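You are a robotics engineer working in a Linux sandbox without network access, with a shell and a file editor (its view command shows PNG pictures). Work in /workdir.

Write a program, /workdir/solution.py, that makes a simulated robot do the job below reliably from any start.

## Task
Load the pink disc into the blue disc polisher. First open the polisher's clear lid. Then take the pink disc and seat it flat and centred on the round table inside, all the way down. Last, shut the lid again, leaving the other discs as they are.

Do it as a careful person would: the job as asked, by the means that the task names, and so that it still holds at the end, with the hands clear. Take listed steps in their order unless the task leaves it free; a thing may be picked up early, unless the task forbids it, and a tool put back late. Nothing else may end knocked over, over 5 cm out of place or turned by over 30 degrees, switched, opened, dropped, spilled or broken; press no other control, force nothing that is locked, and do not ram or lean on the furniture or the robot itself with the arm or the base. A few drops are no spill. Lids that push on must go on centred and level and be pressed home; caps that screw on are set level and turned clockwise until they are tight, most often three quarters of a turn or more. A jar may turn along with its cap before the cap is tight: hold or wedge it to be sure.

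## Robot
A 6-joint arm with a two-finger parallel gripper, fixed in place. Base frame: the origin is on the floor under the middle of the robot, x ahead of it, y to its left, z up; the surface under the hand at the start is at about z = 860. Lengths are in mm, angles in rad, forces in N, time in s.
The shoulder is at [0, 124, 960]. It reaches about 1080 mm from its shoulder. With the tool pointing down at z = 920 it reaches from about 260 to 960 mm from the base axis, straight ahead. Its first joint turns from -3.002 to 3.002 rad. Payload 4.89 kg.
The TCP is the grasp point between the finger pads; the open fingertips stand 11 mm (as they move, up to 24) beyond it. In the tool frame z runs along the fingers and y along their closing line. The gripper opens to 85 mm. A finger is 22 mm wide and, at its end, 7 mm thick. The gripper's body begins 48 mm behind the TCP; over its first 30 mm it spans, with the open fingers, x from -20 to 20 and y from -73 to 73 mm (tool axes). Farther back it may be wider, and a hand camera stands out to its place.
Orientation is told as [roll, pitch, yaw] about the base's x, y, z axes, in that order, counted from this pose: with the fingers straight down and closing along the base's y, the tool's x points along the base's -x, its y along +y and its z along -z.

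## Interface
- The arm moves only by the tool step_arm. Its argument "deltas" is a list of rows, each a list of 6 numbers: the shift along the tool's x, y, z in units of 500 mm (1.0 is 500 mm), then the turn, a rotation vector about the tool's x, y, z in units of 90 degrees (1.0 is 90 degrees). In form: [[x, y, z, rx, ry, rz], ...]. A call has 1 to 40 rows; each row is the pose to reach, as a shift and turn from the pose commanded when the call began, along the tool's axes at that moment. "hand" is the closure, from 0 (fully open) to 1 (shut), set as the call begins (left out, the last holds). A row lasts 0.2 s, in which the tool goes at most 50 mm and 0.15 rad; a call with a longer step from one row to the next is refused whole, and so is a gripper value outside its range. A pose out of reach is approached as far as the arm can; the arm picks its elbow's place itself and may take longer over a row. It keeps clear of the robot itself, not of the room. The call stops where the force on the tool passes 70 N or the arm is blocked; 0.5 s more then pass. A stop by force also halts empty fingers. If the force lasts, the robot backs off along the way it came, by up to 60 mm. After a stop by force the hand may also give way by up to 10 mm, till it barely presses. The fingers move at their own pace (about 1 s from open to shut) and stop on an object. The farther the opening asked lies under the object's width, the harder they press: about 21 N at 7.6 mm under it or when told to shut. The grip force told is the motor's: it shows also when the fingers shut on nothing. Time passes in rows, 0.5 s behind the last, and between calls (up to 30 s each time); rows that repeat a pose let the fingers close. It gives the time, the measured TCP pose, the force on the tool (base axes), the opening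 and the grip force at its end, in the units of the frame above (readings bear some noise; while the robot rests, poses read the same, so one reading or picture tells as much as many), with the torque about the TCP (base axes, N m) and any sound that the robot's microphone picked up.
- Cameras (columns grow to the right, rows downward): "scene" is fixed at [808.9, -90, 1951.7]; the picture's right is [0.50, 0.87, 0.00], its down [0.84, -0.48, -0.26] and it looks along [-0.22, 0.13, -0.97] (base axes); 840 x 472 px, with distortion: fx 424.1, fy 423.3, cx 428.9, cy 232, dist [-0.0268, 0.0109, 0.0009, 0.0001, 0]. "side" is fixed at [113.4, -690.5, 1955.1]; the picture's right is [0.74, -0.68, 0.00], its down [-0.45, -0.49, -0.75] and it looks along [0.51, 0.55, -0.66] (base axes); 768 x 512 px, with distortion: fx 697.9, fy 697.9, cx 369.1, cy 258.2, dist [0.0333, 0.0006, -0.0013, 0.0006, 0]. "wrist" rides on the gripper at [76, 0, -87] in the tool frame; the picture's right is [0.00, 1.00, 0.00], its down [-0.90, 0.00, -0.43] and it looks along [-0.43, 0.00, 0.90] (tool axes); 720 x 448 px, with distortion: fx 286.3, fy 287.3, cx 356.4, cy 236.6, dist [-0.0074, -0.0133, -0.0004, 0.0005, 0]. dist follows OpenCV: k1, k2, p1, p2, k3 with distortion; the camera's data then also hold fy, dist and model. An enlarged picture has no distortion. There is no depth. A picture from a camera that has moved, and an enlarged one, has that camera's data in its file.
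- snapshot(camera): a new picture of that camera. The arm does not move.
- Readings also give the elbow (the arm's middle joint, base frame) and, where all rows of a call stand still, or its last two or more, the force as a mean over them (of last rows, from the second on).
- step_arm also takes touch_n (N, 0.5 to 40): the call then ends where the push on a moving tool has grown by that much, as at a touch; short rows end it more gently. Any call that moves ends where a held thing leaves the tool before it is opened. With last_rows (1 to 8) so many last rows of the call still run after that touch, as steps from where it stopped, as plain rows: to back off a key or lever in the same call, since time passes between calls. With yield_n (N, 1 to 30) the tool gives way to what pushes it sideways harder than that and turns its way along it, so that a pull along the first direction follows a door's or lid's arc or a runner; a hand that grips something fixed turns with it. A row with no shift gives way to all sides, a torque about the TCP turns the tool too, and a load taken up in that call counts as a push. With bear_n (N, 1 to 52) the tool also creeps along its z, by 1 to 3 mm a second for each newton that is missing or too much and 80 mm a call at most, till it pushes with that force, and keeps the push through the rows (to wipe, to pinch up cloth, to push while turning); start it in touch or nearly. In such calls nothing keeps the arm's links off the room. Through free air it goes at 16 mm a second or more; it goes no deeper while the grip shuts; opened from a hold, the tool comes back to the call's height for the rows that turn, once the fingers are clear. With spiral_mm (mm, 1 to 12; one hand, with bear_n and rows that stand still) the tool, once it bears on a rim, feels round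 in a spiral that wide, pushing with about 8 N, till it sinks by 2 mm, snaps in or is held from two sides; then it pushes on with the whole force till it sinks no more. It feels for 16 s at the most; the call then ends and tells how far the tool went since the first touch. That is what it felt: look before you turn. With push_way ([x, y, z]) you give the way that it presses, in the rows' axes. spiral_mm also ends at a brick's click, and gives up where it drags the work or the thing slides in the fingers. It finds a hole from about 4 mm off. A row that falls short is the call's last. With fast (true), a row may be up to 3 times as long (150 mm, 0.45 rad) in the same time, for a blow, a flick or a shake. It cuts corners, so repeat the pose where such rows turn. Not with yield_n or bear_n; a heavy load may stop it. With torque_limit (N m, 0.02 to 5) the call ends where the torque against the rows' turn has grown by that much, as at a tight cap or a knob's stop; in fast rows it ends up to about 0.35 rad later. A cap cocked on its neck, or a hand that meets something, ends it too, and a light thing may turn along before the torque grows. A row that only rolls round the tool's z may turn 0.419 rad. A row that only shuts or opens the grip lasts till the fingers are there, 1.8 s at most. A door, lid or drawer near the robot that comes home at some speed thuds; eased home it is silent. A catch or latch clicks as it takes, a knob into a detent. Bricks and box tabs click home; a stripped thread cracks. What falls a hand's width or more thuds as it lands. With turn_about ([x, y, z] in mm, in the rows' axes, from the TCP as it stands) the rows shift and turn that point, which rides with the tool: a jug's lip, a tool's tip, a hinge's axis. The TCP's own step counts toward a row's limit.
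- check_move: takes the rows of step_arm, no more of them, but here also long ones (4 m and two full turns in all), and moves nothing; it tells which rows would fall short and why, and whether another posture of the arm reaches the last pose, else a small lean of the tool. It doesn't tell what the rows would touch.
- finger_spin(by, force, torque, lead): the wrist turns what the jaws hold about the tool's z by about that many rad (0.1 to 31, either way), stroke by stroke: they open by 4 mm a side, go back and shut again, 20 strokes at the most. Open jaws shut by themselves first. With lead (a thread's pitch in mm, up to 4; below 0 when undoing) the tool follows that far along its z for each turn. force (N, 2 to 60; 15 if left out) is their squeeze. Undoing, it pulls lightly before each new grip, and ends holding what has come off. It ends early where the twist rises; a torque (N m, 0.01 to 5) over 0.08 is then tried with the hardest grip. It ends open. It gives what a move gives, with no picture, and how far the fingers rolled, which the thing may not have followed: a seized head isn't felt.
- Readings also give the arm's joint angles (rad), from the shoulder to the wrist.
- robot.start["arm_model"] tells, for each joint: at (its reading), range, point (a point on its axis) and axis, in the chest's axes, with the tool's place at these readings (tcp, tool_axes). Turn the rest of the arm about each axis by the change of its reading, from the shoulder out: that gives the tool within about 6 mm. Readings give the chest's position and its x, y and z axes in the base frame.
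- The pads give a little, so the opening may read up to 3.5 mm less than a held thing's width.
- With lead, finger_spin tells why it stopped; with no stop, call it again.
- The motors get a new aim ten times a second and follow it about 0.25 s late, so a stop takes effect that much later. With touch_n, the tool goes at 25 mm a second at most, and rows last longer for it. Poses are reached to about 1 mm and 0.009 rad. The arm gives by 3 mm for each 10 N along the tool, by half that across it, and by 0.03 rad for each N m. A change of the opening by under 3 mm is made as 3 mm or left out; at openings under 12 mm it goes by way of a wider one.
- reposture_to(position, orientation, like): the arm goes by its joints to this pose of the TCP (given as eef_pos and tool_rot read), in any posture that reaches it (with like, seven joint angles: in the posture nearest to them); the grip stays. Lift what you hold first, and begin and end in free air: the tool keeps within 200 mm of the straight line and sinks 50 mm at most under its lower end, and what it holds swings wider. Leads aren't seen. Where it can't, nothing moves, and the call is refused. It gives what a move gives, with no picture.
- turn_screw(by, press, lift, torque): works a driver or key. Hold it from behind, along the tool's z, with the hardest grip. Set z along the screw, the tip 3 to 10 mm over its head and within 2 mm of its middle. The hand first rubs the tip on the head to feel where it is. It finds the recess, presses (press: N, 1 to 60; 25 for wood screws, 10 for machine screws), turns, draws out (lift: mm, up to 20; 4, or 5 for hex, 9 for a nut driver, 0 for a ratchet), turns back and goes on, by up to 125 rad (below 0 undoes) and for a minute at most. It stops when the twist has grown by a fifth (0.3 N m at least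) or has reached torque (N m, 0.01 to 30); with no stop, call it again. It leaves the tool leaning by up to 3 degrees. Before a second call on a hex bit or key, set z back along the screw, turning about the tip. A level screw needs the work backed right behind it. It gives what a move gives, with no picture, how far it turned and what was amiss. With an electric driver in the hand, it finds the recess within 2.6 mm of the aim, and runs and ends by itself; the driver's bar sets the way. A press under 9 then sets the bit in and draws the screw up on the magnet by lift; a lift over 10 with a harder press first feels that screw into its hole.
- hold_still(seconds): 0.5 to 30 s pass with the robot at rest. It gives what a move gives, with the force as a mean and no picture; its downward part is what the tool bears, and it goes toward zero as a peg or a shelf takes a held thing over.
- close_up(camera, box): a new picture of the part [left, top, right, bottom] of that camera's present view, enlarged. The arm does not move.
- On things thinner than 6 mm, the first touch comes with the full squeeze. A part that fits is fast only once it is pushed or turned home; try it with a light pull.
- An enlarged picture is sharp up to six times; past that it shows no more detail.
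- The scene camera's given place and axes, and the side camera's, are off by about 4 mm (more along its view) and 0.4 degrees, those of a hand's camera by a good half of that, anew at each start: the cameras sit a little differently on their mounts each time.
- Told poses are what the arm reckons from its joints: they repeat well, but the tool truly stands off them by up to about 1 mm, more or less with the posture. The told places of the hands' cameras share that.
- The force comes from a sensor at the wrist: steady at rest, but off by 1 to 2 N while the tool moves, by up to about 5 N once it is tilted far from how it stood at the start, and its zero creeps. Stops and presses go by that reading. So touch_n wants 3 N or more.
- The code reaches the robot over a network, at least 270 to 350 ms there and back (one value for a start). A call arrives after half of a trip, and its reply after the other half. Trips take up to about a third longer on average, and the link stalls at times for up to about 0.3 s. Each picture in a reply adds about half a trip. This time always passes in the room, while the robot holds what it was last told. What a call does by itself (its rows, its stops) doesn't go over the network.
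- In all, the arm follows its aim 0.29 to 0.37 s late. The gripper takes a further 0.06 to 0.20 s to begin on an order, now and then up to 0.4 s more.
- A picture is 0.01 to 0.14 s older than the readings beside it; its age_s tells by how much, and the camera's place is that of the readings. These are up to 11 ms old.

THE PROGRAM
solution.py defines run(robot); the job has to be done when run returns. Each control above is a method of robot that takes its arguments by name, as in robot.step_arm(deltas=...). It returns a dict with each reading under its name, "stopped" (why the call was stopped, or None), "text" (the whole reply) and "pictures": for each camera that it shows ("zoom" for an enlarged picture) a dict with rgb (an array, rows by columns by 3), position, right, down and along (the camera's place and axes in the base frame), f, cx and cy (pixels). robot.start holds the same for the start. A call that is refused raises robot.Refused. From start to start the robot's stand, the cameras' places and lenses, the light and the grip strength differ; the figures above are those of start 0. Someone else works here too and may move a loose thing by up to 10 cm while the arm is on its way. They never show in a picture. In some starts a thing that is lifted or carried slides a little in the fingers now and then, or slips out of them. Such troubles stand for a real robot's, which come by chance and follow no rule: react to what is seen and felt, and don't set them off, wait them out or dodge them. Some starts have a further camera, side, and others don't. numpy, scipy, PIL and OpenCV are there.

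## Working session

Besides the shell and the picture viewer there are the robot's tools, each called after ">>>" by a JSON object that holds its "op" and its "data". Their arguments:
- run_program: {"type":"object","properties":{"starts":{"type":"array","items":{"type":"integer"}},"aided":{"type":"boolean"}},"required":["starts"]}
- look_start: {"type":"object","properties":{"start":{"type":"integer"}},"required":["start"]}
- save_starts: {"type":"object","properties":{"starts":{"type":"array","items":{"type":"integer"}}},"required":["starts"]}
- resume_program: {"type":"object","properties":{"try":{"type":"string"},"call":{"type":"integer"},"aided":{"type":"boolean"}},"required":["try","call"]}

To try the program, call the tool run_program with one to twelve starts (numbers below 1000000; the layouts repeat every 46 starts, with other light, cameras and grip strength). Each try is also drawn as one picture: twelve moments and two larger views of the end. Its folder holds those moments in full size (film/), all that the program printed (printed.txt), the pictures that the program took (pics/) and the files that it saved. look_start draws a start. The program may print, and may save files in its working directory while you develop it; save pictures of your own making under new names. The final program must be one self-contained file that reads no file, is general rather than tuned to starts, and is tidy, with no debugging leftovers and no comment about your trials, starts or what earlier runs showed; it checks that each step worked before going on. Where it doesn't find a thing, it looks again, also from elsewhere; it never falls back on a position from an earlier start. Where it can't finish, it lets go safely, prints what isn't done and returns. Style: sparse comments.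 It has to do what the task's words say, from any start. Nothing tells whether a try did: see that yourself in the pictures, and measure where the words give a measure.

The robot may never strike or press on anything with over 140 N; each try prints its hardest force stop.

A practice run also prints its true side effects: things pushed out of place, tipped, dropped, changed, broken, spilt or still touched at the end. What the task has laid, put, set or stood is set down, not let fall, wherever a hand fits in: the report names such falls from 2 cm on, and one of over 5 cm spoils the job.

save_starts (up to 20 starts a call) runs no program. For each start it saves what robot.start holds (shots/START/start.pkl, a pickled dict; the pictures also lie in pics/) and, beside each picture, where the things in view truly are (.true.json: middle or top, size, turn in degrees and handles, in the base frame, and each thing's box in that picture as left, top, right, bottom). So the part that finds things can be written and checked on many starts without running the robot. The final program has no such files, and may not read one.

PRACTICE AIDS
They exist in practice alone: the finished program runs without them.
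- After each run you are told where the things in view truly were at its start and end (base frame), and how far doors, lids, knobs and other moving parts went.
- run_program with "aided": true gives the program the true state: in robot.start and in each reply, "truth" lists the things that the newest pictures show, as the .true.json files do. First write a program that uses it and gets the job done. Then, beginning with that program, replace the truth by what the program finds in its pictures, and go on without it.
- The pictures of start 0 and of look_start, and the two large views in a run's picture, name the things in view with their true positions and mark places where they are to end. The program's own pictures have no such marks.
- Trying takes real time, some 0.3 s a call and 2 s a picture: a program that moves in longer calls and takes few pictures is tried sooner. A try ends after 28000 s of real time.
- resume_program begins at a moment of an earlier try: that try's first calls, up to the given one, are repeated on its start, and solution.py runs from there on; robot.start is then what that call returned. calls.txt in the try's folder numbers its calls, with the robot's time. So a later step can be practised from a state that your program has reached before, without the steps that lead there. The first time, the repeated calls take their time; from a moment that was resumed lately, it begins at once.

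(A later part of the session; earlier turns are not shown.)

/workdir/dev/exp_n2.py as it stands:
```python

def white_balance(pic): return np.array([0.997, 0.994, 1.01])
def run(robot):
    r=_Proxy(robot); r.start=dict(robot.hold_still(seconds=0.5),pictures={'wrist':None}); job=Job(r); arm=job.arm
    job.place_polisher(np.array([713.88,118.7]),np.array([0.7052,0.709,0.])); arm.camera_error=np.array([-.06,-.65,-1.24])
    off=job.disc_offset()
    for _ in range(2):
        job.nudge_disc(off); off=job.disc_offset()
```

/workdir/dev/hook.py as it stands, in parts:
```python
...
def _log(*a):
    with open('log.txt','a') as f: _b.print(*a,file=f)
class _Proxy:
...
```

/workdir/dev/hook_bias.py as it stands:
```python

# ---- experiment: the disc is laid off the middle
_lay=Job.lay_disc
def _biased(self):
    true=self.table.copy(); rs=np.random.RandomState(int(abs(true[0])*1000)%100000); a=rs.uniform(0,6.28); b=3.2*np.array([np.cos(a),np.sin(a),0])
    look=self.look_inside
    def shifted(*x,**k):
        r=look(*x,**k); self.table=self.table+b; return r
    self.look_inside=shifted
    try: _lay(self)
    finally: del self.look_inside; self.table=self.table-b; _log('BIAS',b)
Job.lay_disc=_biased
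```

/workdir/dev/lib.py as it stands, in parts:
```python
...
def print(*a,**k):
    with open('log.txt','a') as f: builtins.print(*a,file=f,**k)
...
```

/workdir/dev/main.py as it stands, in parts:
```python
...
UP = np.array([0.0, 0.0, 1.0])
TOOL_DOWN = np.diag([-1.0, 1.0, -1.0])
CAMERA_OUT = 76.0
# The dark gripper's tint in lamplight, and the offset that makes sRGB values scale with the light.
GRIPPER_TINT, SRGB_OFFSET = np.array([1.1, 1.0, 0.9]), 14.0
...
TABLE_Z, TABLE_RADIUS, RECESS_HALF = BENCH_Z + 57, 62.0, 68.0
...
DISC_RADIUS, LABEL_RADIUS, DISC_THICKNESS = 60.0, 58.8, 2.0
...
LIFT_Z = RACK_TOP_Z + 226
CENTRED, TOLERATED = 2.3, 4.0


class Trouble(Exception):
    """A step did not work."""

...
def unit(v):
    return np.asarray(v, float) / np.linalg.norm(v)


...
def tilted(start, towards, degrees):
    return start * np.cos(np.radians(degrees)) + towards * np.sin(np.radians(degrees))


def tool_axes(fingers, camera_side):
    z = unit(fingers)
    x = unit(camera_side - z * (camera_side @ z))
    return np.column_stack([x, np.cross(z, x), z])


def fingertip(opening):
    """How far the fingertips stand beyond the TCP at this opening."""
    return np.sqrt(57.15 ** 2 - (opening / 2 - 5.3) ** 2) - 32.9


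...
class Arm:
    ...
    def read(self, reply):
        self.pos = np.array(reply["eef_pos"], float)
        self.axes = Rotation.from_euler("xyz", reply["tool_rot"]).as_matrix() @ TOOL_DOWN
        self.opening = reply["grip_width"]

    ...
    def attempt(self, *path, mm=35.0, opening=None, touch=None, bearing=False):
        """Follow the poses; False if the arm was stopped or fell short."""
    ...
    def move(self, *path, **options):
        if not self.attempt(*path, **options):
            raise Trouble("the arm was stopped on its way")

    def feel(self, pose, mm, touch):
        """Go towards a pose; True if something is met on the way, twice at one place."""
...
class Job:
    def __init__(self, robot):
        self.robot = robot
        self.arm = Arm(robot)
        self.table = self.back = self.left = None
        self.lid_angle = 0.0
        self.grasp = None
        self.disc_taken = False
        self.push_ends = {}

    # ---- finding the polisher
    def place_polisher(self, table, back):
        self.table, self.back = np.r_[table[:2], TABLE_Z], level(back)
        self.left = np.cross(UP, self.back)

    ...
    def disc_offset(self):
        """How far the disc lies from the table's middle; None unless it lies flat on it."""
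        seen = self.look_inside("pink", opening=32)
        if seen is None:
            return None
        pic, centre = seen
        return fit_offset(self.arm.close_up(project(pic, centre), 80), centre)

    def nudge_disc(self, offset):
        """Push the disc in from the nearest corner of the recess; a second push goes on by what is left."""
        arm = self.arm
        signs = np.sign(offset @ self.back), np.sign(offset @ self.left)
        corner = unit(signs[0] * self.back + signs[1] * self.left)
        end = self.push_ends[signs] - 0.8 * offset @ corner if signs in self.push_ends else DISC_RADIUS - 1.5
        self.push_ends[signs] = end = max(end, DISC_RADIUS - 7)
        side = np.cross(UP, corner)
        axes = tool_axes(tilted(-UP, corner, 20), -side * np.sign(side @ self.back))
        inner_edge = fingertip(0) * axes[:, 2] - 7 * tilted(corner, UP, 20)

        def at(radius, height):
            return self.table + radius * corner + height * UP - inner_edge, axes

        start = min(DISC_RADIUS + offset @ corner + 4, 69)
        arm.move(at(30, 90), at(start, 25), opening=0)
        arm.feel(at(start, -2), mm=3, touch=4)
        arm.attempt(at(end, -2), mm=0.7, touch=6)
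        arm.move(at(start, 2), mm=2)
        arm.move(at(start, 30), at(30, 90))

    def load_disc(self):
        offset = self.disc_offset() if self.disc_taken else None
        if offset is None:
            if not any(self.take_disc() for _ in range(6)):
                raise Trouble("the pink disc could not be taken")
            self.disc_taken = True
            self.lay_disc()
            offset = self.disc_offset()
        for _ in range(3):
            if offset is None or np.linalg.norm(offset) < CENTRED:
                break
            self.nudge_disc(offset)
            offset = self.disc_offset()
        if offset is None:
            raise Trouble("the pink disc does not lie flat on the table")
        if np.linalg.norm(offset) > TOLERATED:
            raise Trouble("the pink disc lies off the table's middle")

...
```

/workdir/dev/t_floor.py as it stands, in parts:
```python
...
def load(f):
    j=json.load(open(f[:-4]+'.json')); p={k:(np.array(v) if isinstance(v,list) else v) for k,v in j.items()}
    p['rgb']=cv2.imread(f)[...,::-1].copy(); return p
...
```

```bash
cd /workdir/dev; cp main_v7.py main.py; python - <<'E'
s=open('main.py').read()
old=s[s.index('    def nudge_disc(self, offset):'):s.index('        side = np.cross(UP, corner)\n')]
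new='''    def nudge_disc(self, offset):
        """Push the disc in with the shut fingers, from the nearest corner of the recess."""
        arm = self.arm
        signs = np.sign(offset @ self.back), np.sign(offset @ self.left)
        corner = unit(signs[0] * self.back + signs[1] * self.left)
        end, dip, touch = NUDGES[min(self.nudged.count(signs), len(NUDGES) - 1)]
        self.nudged.append(signs)
'''
s=s.replace(old,new)
s=s.replace("""        start = min(DISC_RADIUS + offset @ corner + 4, 69)
        arm.move(at(30, 90), at(start, 25), opening=0)
        arm.feel(at(start, -2), mm=3, touch=4)
        arm.attempt(at(DISC_RADIUS, -2), mm=0.7, touch=5)
""","""        start = min(end + offset @ corner + 4, 69)
        arm.move(at(30, 90), at(start, 25), opening=0)
        arm.feel(at(start, -dip), mm=3, touch=4)
        arm.attempt(at(end, -dip), mm=0.7, touch=touch)
""")
s=s.replace("        self.disc_taken = False\n","        self.disc_taken = False\n        self.nudged = []\n")
s=s.replace("CENTRED, TOLERATED = 2.3, 4.0\n","""CENTRED, TOLERATED = 2.3, 4.0
# End radius, dip under the table's top and touch force of the pushes from one corner.
# The pad stops at the table's rim; lower down, the finger's shoulder slides over the rim.
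NUDGES = ((60.0, 2.4, 5), (64.0, 4.5, 8), (62.5, 4.5, 8))
""")
s=s.replace("""        for _ in range(3):
            if offset is None or np.linalg.norm(offset) < CENTRED:""","""        for _ in range(5):
            if offset is None or np.linalg.norm(offset) < CENTRED:""")
open('main.py','w').write(s)
E
diff main.py main_v7.py; cat main.py hook.py exp_n2.py > ../solution.py
```

```text
30,32d29
< # End radius, dip under the table's top and touch force of the pushes from one corner.
< # The pad stops at the table's rim; lower down, the finger's shoulder slides over the rim.
< NUDGES = ((60.0, 2.4, 5), (64.0, 4.5, 8), (62.5, 4.5, 8))
423d419
<         self.nudged = []
737c733
<         """Push the disc in with the shut fingers, from the nearest corner of the recess."""
---
>         """From the nearest corner of the recess, push the disc in until the shut fingers meet the table's rim."""
739,742c735,736
<         signs = np.sign(offset @ self.back), np.sign(offset @ self.left)
<         corner = unit(signs[0] * self.back + signs[1] * self.left)
<         end, dip, touch = NUDGES[min(self.nudged.count(signs), len(NUDGES) - 1)]
<         self.nudged.append(signs)
---
>         corners = [unit(a * self.back + b * self.left) for a in (1, -1) for b in (1, -1)]
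>         corner = max(corners, key=lambda c: c @ offset)
750c744
<         start = min(end + offset @ corner + 4, 69)
---
>         start = min(DISC_RADIUS + offset @ corner + 4, 69)
752,753c746,747
<         arm.feel(at(start, -dip), mm=3, touch=4)
<         arm.attempt(at(end, -dip), mm=0.7, touch=touch)
---
>         arm.feel(at(start, -2), mm=3, touch=4)
>         arm.attempt(at(DISC_RADIUS, -2), mm=0.7, touch=5)
765c759
<         for _ in range(5):
---
>         for _ in range(3):
```

>>> {"op": "resume_program", "data": {"try": "048_start5017", "call": 53}}

```text
start 5017: the program ran to its end; ended at 142 s after 20 calls; force stops 0; side effects: none; picture: runs/054_start5017/film.png
truly, at the start (base frame, mm): disc polisher lid middle [712.0, 118.0, 940.0], turned to -0.0 degrees (shut 0.0, open 100.0); disc middle [797.0, -193.0, 926.0], turned -45.0 degrees; disc polisher well top [714.0, 120.0, 917.0], turned -45.0 degrees; disc middle [734.0, -256.0, 926.0], turned -45.0 degrees
truly, at the end (base frame, mm): disc polisher lid middle [778.0, 184.0, 1019.0], turned to 96.3 degrees (shut 0.0, open 100.0); disc middle [715.0, 116.0, 918.0], turned 180.0 degrees; disc polisher well top [714.0, 120.0, 917.0], turned -45.0 degrees; disc polisher table middle [714.0, 120.0, 914.0], turned to -0.1 degrees (shut 0.0, open 360.0); disc polisher clean key middle [673.0, 9.0, 939.0], slid to -0.0 (shut 0.0, open 3.0); disc polisher repair key middle [602.0, 79.0, 939.0], slid to -0.0 (shut 0.0, open 3.0); disc polisher middle [700.0, 106.0, 897.0], turned -45.0 degrees; disc copier verify key middle [471.0, 216.0, 1037.0], slid to -0.0 (shut 0.0, open 3.0); disc polisher plug middle [914.0, 222.0, 955.0], turned -45.0 degrees; disc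 polisher cord middle [865.0, 202.0, 876.0]; disc copier middle [530.0, 332.0, 980.0], turned -45.0 degrees; disc copier upper tray middle [481.0, 283.0, 968.0], slid to 0.0 (shut 0.0, open 150.0); disc copier plug middle [716.0, 420.0, 955.0], turned -45.0 degrees; disc copier copy key middle [414.0, 273.0, 1037.0], slid to -0.0 (shut 0.0, open 3.0); disc middle [861.0, -129.0, 926.0], turned -45.0 degrees; disc middle [829.0, -161.0, 926.0], turned -45.0 degrees
truly, parts that move: disc polisher lid turns from 0 (shut) to 100 (open) degrees: -0 at the start, -0 to 96.3 on the way, 96.3 at the end; disc polisher table turns from 0 (shut) to 360 (open) degrees: 0.3 at the start, -0.2 to 0.6 on the way, -0.1 at the end; disc polisher clean key slides from 0 (shut) to 3 (open) mm: -0 at the start, -0 to -0 on the way, -0 at the end; disc polisher repair key slides from 0 (shut) to 3 (open) mm: -0 at the start, -0 to -0 on the way, -0 at the end; disc copier verify key slides from 0 (shut) to 3 (open) mm: -0 at the start, -0 to -0 on the way, -0 at the end; disc copier upper tray slides from 0 (shut) to 150 (open) mm: 0 at the start, 0 to 0 on the way, 0 at the end; disc copier copy key slides from 0 (shut) to 3 (open) mm: -0 at the start, -0 to -0 on the way, -0 at the end; transfer bench third top drawer slides from 0 (shut) to 400 (open) mm: 0 at the start, 0 to 0 on the way, 0 at the end
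```

```bash
cd /workdir; cut -c1-150 runs/054_start5017/log.txt
```

```text
1 look_inside 110.7 [ 714.3  118.2 1133.7] f [-0.4  0.  -0.5] w 31.9 q6 -0.021  
   >> fit_lying [714.2 113.8 919. ] 
   >> disc_offset [ 0.7 -5.2  0. ] 
4 nudge_disc 114.1 [714.1  51.1 967.3] f [0.  0.5 0.1] w 0.0 q6 0.0  
5 nudge_disc 117.1 [714.3  51.  939.9] f [-0.4  0.2  0. ] w 0.0 q6 0.0  
6 nudge_disc 121.0 [714.5  59.3 941.3] f [0.2 0.1 2.9] w 0.0 q6 0.014 stopped in row 14: the force on the tool changed by as much as was ask 
7 nudge_disc 123.0 [713.6  50.2 942.4] f [-0.2  0.1  0.2] w 0.0 q6 -0.012  
8 nudge_disc 124.8 [ 713.7   89.7 1031. ] f [ 0.  -0.2 -0.7] w 0.0 q6 0.059  
9 look_inside 126.6 [ 714.   118.9 1133.3] f [-0.3  0.4 -0.5] w 31.9 q6 -0.026  
   >> fit_lying [713.8 113.5 919. ] 
   >> disc_offset [ 0.3 -5.2  0. ] 
12 nudge_disc 130.0 [713.7  51.8 966.6] f [-0.2  0.  -0.2] w 0.0 q6 -0.005  
13 nudge_disc 133.0 [713.8  51.8 938.3] f [0.  0.  3.5] w 0.0 q6 -0.002  
14 nudge_disc 135.4 [714.5  55.6 938.4] f [ 0.1 -2.7  4.2] w 0.0 q6 0.005  
15 nudge_disc 137.2 [713.9  51.6 943. ] f [-0.3  0.1 -0.3] w 0.0 q6 -0.002  
16 nudge_disc 139.1 [ 713.8   90.5 1031.3] f [-0.3 -0.7 -0.5] w 0.0 q6 0.065  
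17 look_inside 140.9 [ 713.7  118.7 1133.7] f [0.2 0.5 0.2] w 31.9 q6 -0.023  
   >> fit_lying [714.1 114.3 919. ] 
   >> disc_offset [ 0.5 -4.6  0. ] 
```

```bash
cd /workdir/dev; cp main_v7.py main.py; cat > exp_n5.py <<'E'

def white_balance(pic): return np.array([0.997, 0.994, 1.01])
def run(robot):
    r=_Proxy(robot); r.start=dict(robot.hold_still(seconds=0.5),pictures={'wrist':None}); job=Job(r); arm=job.arm
    job.place_polisher(np.array([713.88,118.7]),np.array([0.7052,0.709,0.])); arm.camera_error=np.array([-.06,-.65,-1.24])
    def push(off,corner,end,touch,tilt=25):
        axes = tool_axes(tilted(-UP, corner, tilt), -corner * np.sign(corner @ job.back))
        inner_edge = fingertip(0) * axes[:, 2] - 11 * tilted(corner, UP, tilt)
        def at(radius, height): return job.table + radius * corner + height * UP - inner_edge, axes
        start = min(max(DISC_RADIUS + off @ corner + 4,66), 69)
        arm.move(at(30, 90), at(start, 25), opening=0)
        arm.feel(at(start, -6), mm=3, touch=4)
        h=(arm.pos+inner_edge)[2]-TABLE_Z; _log('floor',h); h+=0.6
        for e in np.arange(start-2,end-0.1,-2):
            ok=arm.attempt(at(e, h), mm=0.7, touch=touch,bearing=True); _log('   edge',(arm.pos+inner_edge-job.table)@corner)
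            if not ok: break
        arm.move(at(start, 2), mm=2); arm.move(at(start, 30), at(30, 90))
        o=job.disc_offset(); _log('RESULT push',corner,end,h,touch,off,o); return o
    off=job.disc_offset()
    off=push(off,np.array([0,-1.,0]),57,4)
    off=push(off,np.array([1.,0,0]),57,4)
    off=push(off,np.array([0,1.,0]),57,4)
E
cat main.py hook.py exp_n5.py > ../solution.py
```

```text
(no output)
```

>>> {"op": "resume_program", "data": {"try": "048_start5017", "call": 53}}

```text
start 5017: the program ran to its end; ended at 168 s after 32 calls; force stops 0; side effects: none; picture: runs/055_start5017/film.png
truly, at the start (base frame, mm): disc polisher lid middle [712.0, 118.0, 940.0], turned to -0.0 degrees (shut 0.0, open 100.0); disc middle [797.0, -193.0, 926.0], turned -45.0 degrees; disc polisher well top [714.0, 120.0, 917.0], turned -45.0 degrees; disc middle [734.0, -256.0, 926.0], turned -45.0 degrees
truly, at the end (base frame, mm): disc polisher lid middle [778.0, 185.0, 1019.0], turned to 96.4 degrees (shut 0.0, open 100.0); disc middle [715.0, 118.0, 918.0], turned 180.0 degrees; disc polisher well top [714.0, 120.0, 917.0], turned -45.0 degrees; disc polisher table middle [714.0, 120.0, 914.0], turned to -0.1 degrees (shut 0.0, open 360.0); disc polisher clean key middle [673.0, 9.0, 939.0], slid to -0.0 (shut 0.0, open 3.0); disc polisher repair key middle [602.0, 79.0, 939.0], slid to -0.0 (shut 0.0, open 3.0); disc polisher middle [700.0, 106.0, 897.0], turned -45.0 degrees; disc copier verify key middle [471.0, 216.0, 1037.0], slid to -0.0 (shut 0.0, open 3.0); disc polisher plug middle [914.0, 222.0, 955.0], turned -45.0 degrees; disc polisher cord middle [865.0, 202.0, 876.0]; disc copier middle [530.0, 332.0,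 980.0], turned -45.0 degrees; disc copier upper tray middle [481.0, 283.0, 968.0], slid to 0.0 (shut 0.0, open 150.0); disc copier plug middle [716.0, 420.0, 955.0], turned -45.0 degrees; disc copier copy key middle [414.0, 273.0, 1037.0], slid to -0.0 (shut 0.0, open 3.0); disc middle [861.0, -129.0, 926.0], turned -45.0 degrees; disc middle [829.0, -161.0, 926.0], turned -45.0 degrees
truly, parts that move: disc polisher lid turns from 0 (shut) to 100 (open) degrees: -0 at the start, -0 to 96.4 on the way, 96.4 at the end; disc polisher table turns from 0 (shut) to 360 (open) degrees: 0.3 at the start, -0.2 to 0.5 on the way, -0.1 at the end; disc polisher clean key slides from 0 (shut) to 3 (open) mm: -0 at the start, -0 to -0 on the way, -0 at the end; disc polisher repair key slides from 0 (shut) to 3 (open) mm: -0 at the start, -0 to -0 on the way, -0 at the end; disc copier verify key slides from 0 (shut) to 3 (open) mm: -0 at the start, -0 to -0 on the way, -0 at the end; disc copier upper tray slides from 0 (shut) to 150 (open) mm: 0 at the start, 0 to 0 on the way, 0 at the end; disc copier copy key slides from 0 (shut) to 3 (open) mm: -0 at the start, -0 to -0 on the way, -0 at the end; transfer bench third top drawer slides from 0 (shut) to 400 (open) mm: 0 at the start, 0 to 0 on the way, 0 at the end
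```

```bash
cd /workdir; cut -c1-130 runs/055_start5017/log.txt
```

```text
1 look_inside 110.7 [ 714.3  118.2 1133.7] f [-0.4  0.  -0.5] w 31.9 q6 -0.021  
   >> fit_lying [714.2 113.8 919. ] 
   >> disc_offset [ 0.7 -5.2  0. ] 
4 push 116.1 [713.9  50.  968.8] f [-0.2  0.1  0.1] w 0.0 q6 -1.534  
5 push 119.3 [714.1  49.8 937.9] f [-0.4 -0.5  0. ] w 0.0 q6 -1.536  
floor -5.503552465289886
6 push 121.1 [714.3  51.3 937.8] f [ 0.1 -0.1 -0.4] w 0.0 q6 -1.543  
   edge 67.57502160847453
7 push 122.7 [714.2  53.3 938.2] f [-0.7 -0.9  0.4] w 0.0 q6 -1.539  
   edge 65.57502160847453
8 push 124.3 [714.3  55.3 938.6] f [-0.5 -1.   0.9] w 0.0 q6 -1.536  
   edge 63.57502160847453
9 push 125.9 [713.9  55.3 938.5] f [-0.9 -1.3  0.2] w 0.0 q6 -1.536 stopped in row 3: the force on the tool changed by as much as 
   edge 63.57502160847453
10 push 127.9 [714.1  50.3 945.3] f [-0.4  0.  -0.5] w 0.0 q6 -1.534  
11 push 129.8 [ 713.9   88.5 1033.1] f [-0.3  0.  -0.4] w 0.0 q6 -1.471  
12 look_inside 133.5 [ 714.   118.9 1134.4] f [0.5 0.3 0.4] w 31.9 q6 -0.026  
   >> fit_lying [714.7 116.2 919. ] 
   >> disc_offset [ 0.8 -2.9  0. ] 
RESULT push [ 0. -1.  0.] 57 -4.903552465289886 4 [ 0.7 -5.2  0. ] [ 0.8 -2.9  0. ]
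15 push 136.9 [779.5 118.6 968.5] f [-0.3  0.1  1. ] w 0.0 q6 -0.026  
16 push 140.1 [779.6 118.9 937.4] f [-0.3  0.   0.7] w 0.0 q6 -0.026  
floor -6.003552465289886
17 push 141.9 [779.3 118.6 937.5] f [0.5 0.1 0.7] w 0.0 q6 -0.026 stopped in row 3: the force on the tool changed by as much as wa
   edge 65.59502160847444
18 push 143.7 [779.2 118.6 945.1] f [0.3 0.2 0.9] w 0.0 q6 -0.017  
19 push 145.3 [ 742.7  118.8 1033. ] f [ 0.2 -0.5  0.9] w 0.0 q6 -0.026  
20 look_inside 147.3 [ 713.4  118.7 1134.2] f [0.1 0.1 0. ] w 31.9 q6 -0.026  
   >> fit_lying [714.7 116.4 919. ] 
   >> disc_offset [ 0.7 -2.8  0. ] 
RESULT push [1. 0. 0.] 57 -5.403552465289886 4 [ 0.8 -2.9  0. ] [ 0.7 -2.8  0. ]
23 push 152.7 [714.2 184.1 968.5] f [0.8 0.4 1.2] w 0.0 q6 -1.656  
24 push 156.2 [713.9 184.9 938.1] f [0.4 0.9 1.6] w 0.0 q6 -1.655 stopped in row 11: the force on the tool changed by as much as w
25 push 157.4 [714.  184.9 938.2] f [0.7 0.3 1.2] w 0.0 q6 -1.655  
floor -5.2035524652898175
26 push 159.2 [714.2 184.8 938.4] f [1.1 1.3 1.6] w 0.0 q6 -1.665 stopped in row 4: the force on the tool changed by as much as wa
   edge 66.27502160847455
27 push 161.0 [714.7 183.9 945. ] f [0.6 0.5 1.1] w 0.0 q6 -1.656  
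28 push 162.6 [ 712.8  148.5 1032.8] f [1.1 0.4 0.9] w 0.0 q6 -1.716  
29 look_inside 166.4 [ 713.6  118.4 1133.7] f [ 0.2 -0.2  0.2] w 31.9 q6 -0.03  
   >> fit_lying [714.6 116.  919. ] 
   >> disc_offset [ 0.7 -2.8  0. ] 
RESULT push [0. 1. 0.] 57 -4.603552465289818 4 [ 0.7 -2.8  0. ] [ 0.7 -2.8  0. ]
```

```bash
cd /workdir/dev; cat > exp_n6.py <<'E'

def white_balance(pic): return np.array([0.997, 0.994, 1.01])
def run(robot):
    r=_Proxy(robot); r.start=dict(robot.hold_still(seconds=0.5),pictures={'wrist':None}); job=Job(r); arm=job.arm
    job.place_polisher(np.array([713.88,118.7]),np.array([0.7052,0.709,0.])); arm.camera_error=np.array([-.06,-.65,-1.24])
    def push(off,corner,over=2.5,tilt=25):
        axes = tool_axes(tilted(-UP, corner, tilt), -corner * np.sign(corner @ job.back))
        inner_edge = fingertip(0) * axes[:, 2] - 11 * tilted(corner, UP, tilt)
        def at(radius, height): return job.table + radius * corner + height * UP - inner_edge, axes
        def edge(): e=arm.pos+inner_edge-job.table; _log('   edge',e@corner,e[2]); return e@corner
        start = min(max(DISC_RADIUS + off @ corner + 4,66), 69)
        arm.move(at(30, 90), at(start, 25), opening=0)
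        arm.feel(at(start, -2.5), mm=3, touch=4)
        arm.attempt(at(57,-2.5),mm=0.7,touch=4); rim=edge()
        for h in np.arange(-1.2,2,0.6):
            arm.attempt(at(rim+1,h),mm=1)
            ok=arm.attempt(at(rim-over-1,h),mm=0.5,touch=3,bearing=True); e=edge()
            if ok and e<rim-over: break
        arm.move(at(start, 2), mm=2); arm.move(at(start, 30), at(30, 90))
        o=job.disc_offset(); _log('RESULT push',corner,h,off,o); return o
    off=job.disc_offset()
    off=push(off,np.array([0,-1.,0]))
    off=push(off,np.array([1.,0,0]),4)
    off=push(off,np.array([-1.,0,0]))
E
cat main.py hook.py exp_n6.py > ../solution.py
```

```text
(no output)
```

>>> {"op": "resume_program", "data": {"try": "048_start5017", "call": 53}}

```text
start 5017: the program ran to its end; ended at 185 s after 40 calls; force stops 0; side effects: none; picture: runs/056_start5017/film.png
truly, at the start (base frame, mm): disc polisher lid middle [712.0, 118.0, 940.0], turned to -0.0 degrees (shut 0.0, open 100.0); disc middle [797.0, -193.0, 926.0], turned -45.0 degrees; disc polisher well top [714.0, 120.0, 917.0], turned -45.0 degrees; disc middle [734.0, -256.0, 926.0], turned -45.0 degrees
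truly, at the end (base frame, mm): disc polisher lid middle [778.0, 185.0, 1019.0], turned to 96.4 degrees (shut 0.0, open 100.0); disc middle [714.0, 120.0, 918.0], turned -178.0 degrees; disc polisher well top [714.0, 120.0, 917.0], turned -45.0 degrees; disc polisher table middle [714.0, 120.0, 914.0], turned to 1.8 degrees (shut 0.0, open 360.0); disc polisher clean key middle [673.0, 9.0, 939.0], slid to -0.0 (shut 0.0, open 3.0); disc polisher repair key middle [602.0, 79.0, 939.0], slid to -0.0 (shut 0.0, open 3.0); disc polisher middle [700.0, 106.0, 897.0], turned -45.0 degrees; disc copier verify key middle [471.0, 216.0, 1037.0], slid to -0.0 (shut 0.0, open 3.0); disc polisher plug middle [914.0, 222.0, 955.0], turned -45.0 degrees; disc polisher cord middle [865.0, 202.0, 876.0]; disc copier middle [530.0, 332.0, 980.0], turned -45.0 degrees; disc copier upper tray middle [481.0, 283.0, 968.0], slid to 0.0 (shut 0.0, open 150.0); disc copier plug middle [716.0, 420.0, 955.0], turned -45.0 degrees; disc copier copy key middle [414.0, 273.0, 1037.0], slid to -0.0 (shut 0.0, open 3.0); disc middle [861.0, -129.0, 926.0], turned -45.0 degrees; disc middle [829.0, -161.0, 926.0], turned -45.0 degrees
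truly, parts that move: disc polisher lid turns from 0 (shut) to 100 (open) degrees: -0 at the start, -0 to 96.4 on the way, 96.4 at the end; disc polisher table turns from 0 (shut) to 360 (open) degrees: 0.3 at the start, 0.3 to 1.8 on the way, 1.8 at the end; disc polisher clean key slides from 0 (shut) to 3 (open) mm: -0 at the start, -0 to -0 on the way, -0 at the end; disc polisher repair key slides from 0 (shut) to 3 (open) mm: -0 at the start, -0 to -0 on the way, -0 at the end; disc copier verify key slides from 0 (shut) to 3 (open) mm: -0 at the start, -0 to -0 on the way, -0 at the end; disc copier upper tray slides from 0 (shut) to 150 (open) mm: 0 at the start, 0 to 0 on the way, 0 at the end; disc copier copy key slides from 0 (shut) to 3 (open) mm: -0 at the start, -0 to -0 on the way, -0 at the end; transfer bench third top drawer slides from 0 (shut) to 400 (open) mm: 0 at the start, 0 to 0 on the way, 0 at the end
```

```bash
cd /workdir; cut -c1-100 runs/056_start5017/log.txt
```

```text
1 look_inside 110.7 [ 714.3  118.2 1133.7] f [-0.4  0.  -0.5] w 31.9 q6 -0.021  
   >> fit_lying [714.2 113.8 919. ] 
   >> disc_offset [ 0.7 -5.2  0. ] 
4 push 116.1 [713.9  50.  968.8] f [-0.2  0.1  0.1] w 0.0 q6 -1.534  
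5 push 119.1 [714.1  49.8 941.2] f [ 0.2 -0.2  0.5] w 0.0 q6 -1.536  
6 push 122.8 [713.9  56.5 941.1] f [-0.3 -1.3  0.2] w 0.0 q6 -1.534 stopped in row 14: the force on 
   edge 62.375021608474526 -2.3035524652898403
7 push 124.2 [714.2  55.4 942.3] f [-0.7  0.2 -0.4] w 0.0 q6 -1.525  
8 push 126.3 [714.1  57.  942.3] f [ 0.1 -1.  -0.2] w 0.0 q6 -1.524 stopped in row 7: the force on t
   edge 61.875021608474526 -1.1035524652899085
9 push 127.7 [713.4  55.7 942.5] f [-0.5 -0.1 -0.4] w 0.0 q6 -1.534  
10 push 130.5 [713.6  59.3 942.5] f [-0.3 -0.8  0.5] w 0.0 q6 -1.529  
   edge 59.57502160847453 -0.903552465289863
11 push 132.8 [714.2  50.  945.2] f [-0.2  0.2  0.2] w 0.0 q6 -1.545  
12 push 134.7 [ 714.    88.7 1033. ] f [ 0.2 -0.3 -0.3] w 0.0 q6 -1.475  
13 look_inside 138.5 [ 714.4  118.7 1134.3] f [ 0.   0.3 -0.2] w 31.9 q6 -0.028  
   >> fit_lying [715.  119.2 919. ] 
   >> disc_offset [ 0.9 -0.3  0. ] 
RESULT push [ 0. -1.  0.] -0.6 [ 0.7 -5.2  0. ] [ 0.9 -0.3  0. ]
16 push 141.9 [779.5 118.4 968.5] f [ 0.3 -0.3  0.3] w 0.0 q6 -0.023  
17 push 144.9 [780.3 118.8 941.4] f [ 0.  -0.3  1.4] w 0.0 q6 -0.021  
18 push 147.4 [777.2 118.4 941. ] f [ 0.8 -0.4  1.3] w 0.0 q6 -0.023 stopped in row 8: the force on 
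   edge 63.49502160847453 -2.403552465289863
19 push 148.8 [778.4 118.8 942.1] f [-0.1  0.   0.9] w 0.0 q6 -0.021  
20 push 150.9 [776.9 119.2 942. ] f [ 0.5 -0.3  1.4] w 0.0 q6 -0.021 stopped in row 7: the force on 
   edge 63.19502160847446 -1.403552465289863
21 push 152.3 [778.3 118.4 943.3] f [ 0.1 -0.6  1.4] w 0.0 q6 -0.023  
22 push 155.9 [771.9 118.7 943.5] f [ 0.7 -0.2  1.1] w 0.0 q6 -0.023  
   edge 58.19502160847446 0.096447534710137
23 push 157.7 [779.6 118.7 945.1] f [-0.2 -0.1  0.6] w 0.0 q6 -0.023  
24 push 159.3 [ 743.3  118.  1033.7] f [-0.1 -0.4  0.7] w 0.0 q6 -0.024  
25 look_inside 161.2 [ 713.9  118.1 1134.3] f [ 0.1  0.3 -0.2] w 31.9 q6 -0.037  
   >> fit_lying [710.5 119.  919. ] 
   >> disc_offset [-2.3 -0.4  0. ] 
RESULT push [1. 0. 0.] -0.6 [ 0.9 -0.3  0. ] [-2.3 -0.4  0. ]
28 push 164.5 [647.5 118.2 968.2] f [0.6 0.2 0.5] w 0.0 q6 -0.023  
29 push 167.5 [647.8 118.5 940.7] f [0.4 0.  0. ] w 0.0 q6 -0.023  
30 push 170.0 [650.2 118.2 940.8] f [-0.2  0.   0. ] w 0.0 q6 -0.023 stopped in row 8: the force on 
   edge 63.85502160847443 -2.6035524652899085
31 push 171.4 [649.3 118.9 942.6] f [ 0.7 -0.2 -0.1] w 0.0 q6 -0.021  
32 push 173.8 [650.9 118.6 942.2] f [ 0.   0.  -0.3] w 0.0 q6 -0.023 stopped in row 8: the force on 
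   edge 63.1550216084745 -1.2035524652898175
33 push 175.2 [649.5 118.8 943.1] f [ 0.  -0.2 -0.2] w 0.0 q6 -0.016  
34 push 178.0 [653.7 118.6 943. ] f [0.5 0.3 0.2] w 0.0 q6 -0.016  
   edge 60.35502160847443 -0.403552465289863
35 push 179.8 [647.6 118.6 945.8] f [ 1.2 -0.1 -0.2] w 0.0 q6 -0.016  
36 push 181.6 [ 683.7  118.7 1032.9] f [0.  0.1 0. ] w 0.0 q6 -0.014  
37 look_inside 183.5 [ 713.9  118.4 1134.1] f [ 0.5  0.2 -0.4] w 31.9 q6 -0.024  
   >> fit_lying [714.2 119.3 919. ] 
   >> disc_offset [ 0.2 -0.4  0. ] 
RESULT push [-1.  0.  0.] -0.6 [-2.3 -0.4  0. ] [ 0.2 -0.4  0. ]
```

```bash
cd /workdir/dev; cp main_v7.py main.py; python - <<'E'
s=open('main.py').read()
old=s[s.index('    def nudge_disc(self, offset):'):s.index('    def load_disc(self):')]
new='''    def nudge_disc(self, offset):
        """From the nearest corner of the recess, push the disc to the middle with the shut fingers' side.

        Each push goes a little higher, until one clears the table's rim but not yet the disc."""
        arm = self.arm
        corners = [unit(a * self.back + b * self.left) for a in (1, -1) for b in (1, -1)]
        corner = max(corners, key=lambda c: c @ offset)
        axes = tool_axes(tilted(-UP, corner, 25), -corner * np.sign(corner @ self.back))
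        inner_edge = fingertip(0) * axes[:, 2] - FINGER_WIDTH / 2 * tilted(corner, UP, 25)

        def at(radius, height):
            return self.table + radius * corner + height * UP - inner_edge, axes

        radius = start = np.clip(DISC_RADIUS + offset @ corner + 3, 66, 69)
        arm.move(at(30, 90), at(start, 25), opening=0)
        for height in (-2.4, -1.4, -0.8, -0.2, 0.4, 1.0):
            arm.feel(at(radius, height), mm=3, touch=4)
            arm.attempt(at(DISC_RADIUS - 0.3, height), mm=0.5, touch=3, bearing=True)
            reached = (arm.pos + inner_edge - self.table) @ corner
            if reached < DISC_RADIUS + 0.8:
                break
            radius = reached + 1
        arm.move(at(start, 2), mm=2)
        arm.move(at(start, 30), at(30, 90))

'''
s=s.replace(old,new)
s=s.replace("CAMERA_OUT = 76.0\n","CAMERA_OUT, FINGER_WIDTH = 76.0, 22.0\n")
s=s.replace("CENTRED, TOLERATED = 2.3, 4.0\n","CENTRED, TOLERATED = 2.0, 4.0\n")
open('main.py','w').write(s)
E
cat main.py hook.py hook_bias.py > ../solution.py; python - <<'E'
import pickle,glob,json,os
rows=[]
for s in range(46):
    fs=glob.glob(f'/workdir/shots/{s}/**/*scene*.true.json',recursive=True)
    if not fs: continue
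    d=json.load(open(fs[0])); d=d if isinstance(d,list) else d.get('things',d)
    w=[t for t in d if t['name'].startswith('disc polisher well') or t['name']=='disc polisher']
    if w: rows.append((s,w[0].get('centre',w[0].get('top')),w[0].get('yaw')))
print(rows)
E
```

```text
[(0, [750.0, 85.0, 917.0], -45.0), (1, [785.0, 191.0, 917.0], -45.0), (2, [785.0, 120.0, 917.0], -45.0), (3, [714.0, 120.0, 917.0], -45.0), (4, [750.0, 156.0, 917.0], -45.0), (5, [750.0, 85.0, 917.0], -45.0), (6, [785.0, 191.0, 917.0], -45.0), (7, [785.0, 120.0, 917.0], -45.0), (8, [714.0, 120.0, 917.0], -45.0), (9, [750.0, 156.0, 917.0], -45.0), (10, [750.0, 85.0, 917.0], -45.0), (11, [785.0, 191.0, 917.0], -45.0), (12, [785.0, 120.0, 917.0], -45.0), (13, [714.0, 120.0, 917.0], -45.0), (14, [750.0, 156.0, 917.0], -45.0), (15, [750.0, 85.0, 917.0], -45.0), (16, [785.0, 191.0, 917.0], -45.0), (17, [785.0, 120.0, 917.0], -45.0), (18, [714.0, 120.0, 917.0], -45.0), (19, [750.0, 156.0, 917.0], -45.0), (20, [750.0, 85.0, 917.0], -45.0), (21, [785.0, 191.0, 917.0], -45.0), (22, [785.0, 120.0, 917.0], -45.0), (23, [714.0, 120.0, 917.0], -45.0), (24, [750.0, 156.0, 917.0], -45.0), (25, [750.0, 85.0, 917.0], -45.0), (26, [785.0, 191.0, 917.0], -45.0), (27, [785.0, 120.0, 917.0], -45.0), (28, [714.0, 120.0, 917.0], -45.0), (29, [750.0, 156.0, 917.0], -45.0), (30, [785.0, 120.0, 917.0], -45.0), (31, [714.0, 120.0, 917.0], -45.0), (32, [750.0, 156.0, 917.0], -45.0), (33, [785.0, 120.0, 917.0], -45.0), (34, [714.0, 120.0, 917.0], -45.0), (35, [750.0, 156.0, 917.0], -45.0), (36, [785.0, 120.0, 917.0], -45.0), (37, [714.0, 120.0, 917.0], -45.0), (38, [750.0, 156.0, 917.0], -45.0), (39, [714.0, 120.0, 917.0], -45.0), (40, [750.0, 156.0, 917.0], -45.0), (41, [750.0, 156.0, 917.0], -45.0), (42, [750.0, 156.0, 917.0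], -45.0), (43, [750.0, 156.0, 917.0], -45.0), (44, [750.0, 156.0, 917.0], -45.0), (45, [750.0, 156.0, 917.0], -45.0)]
```

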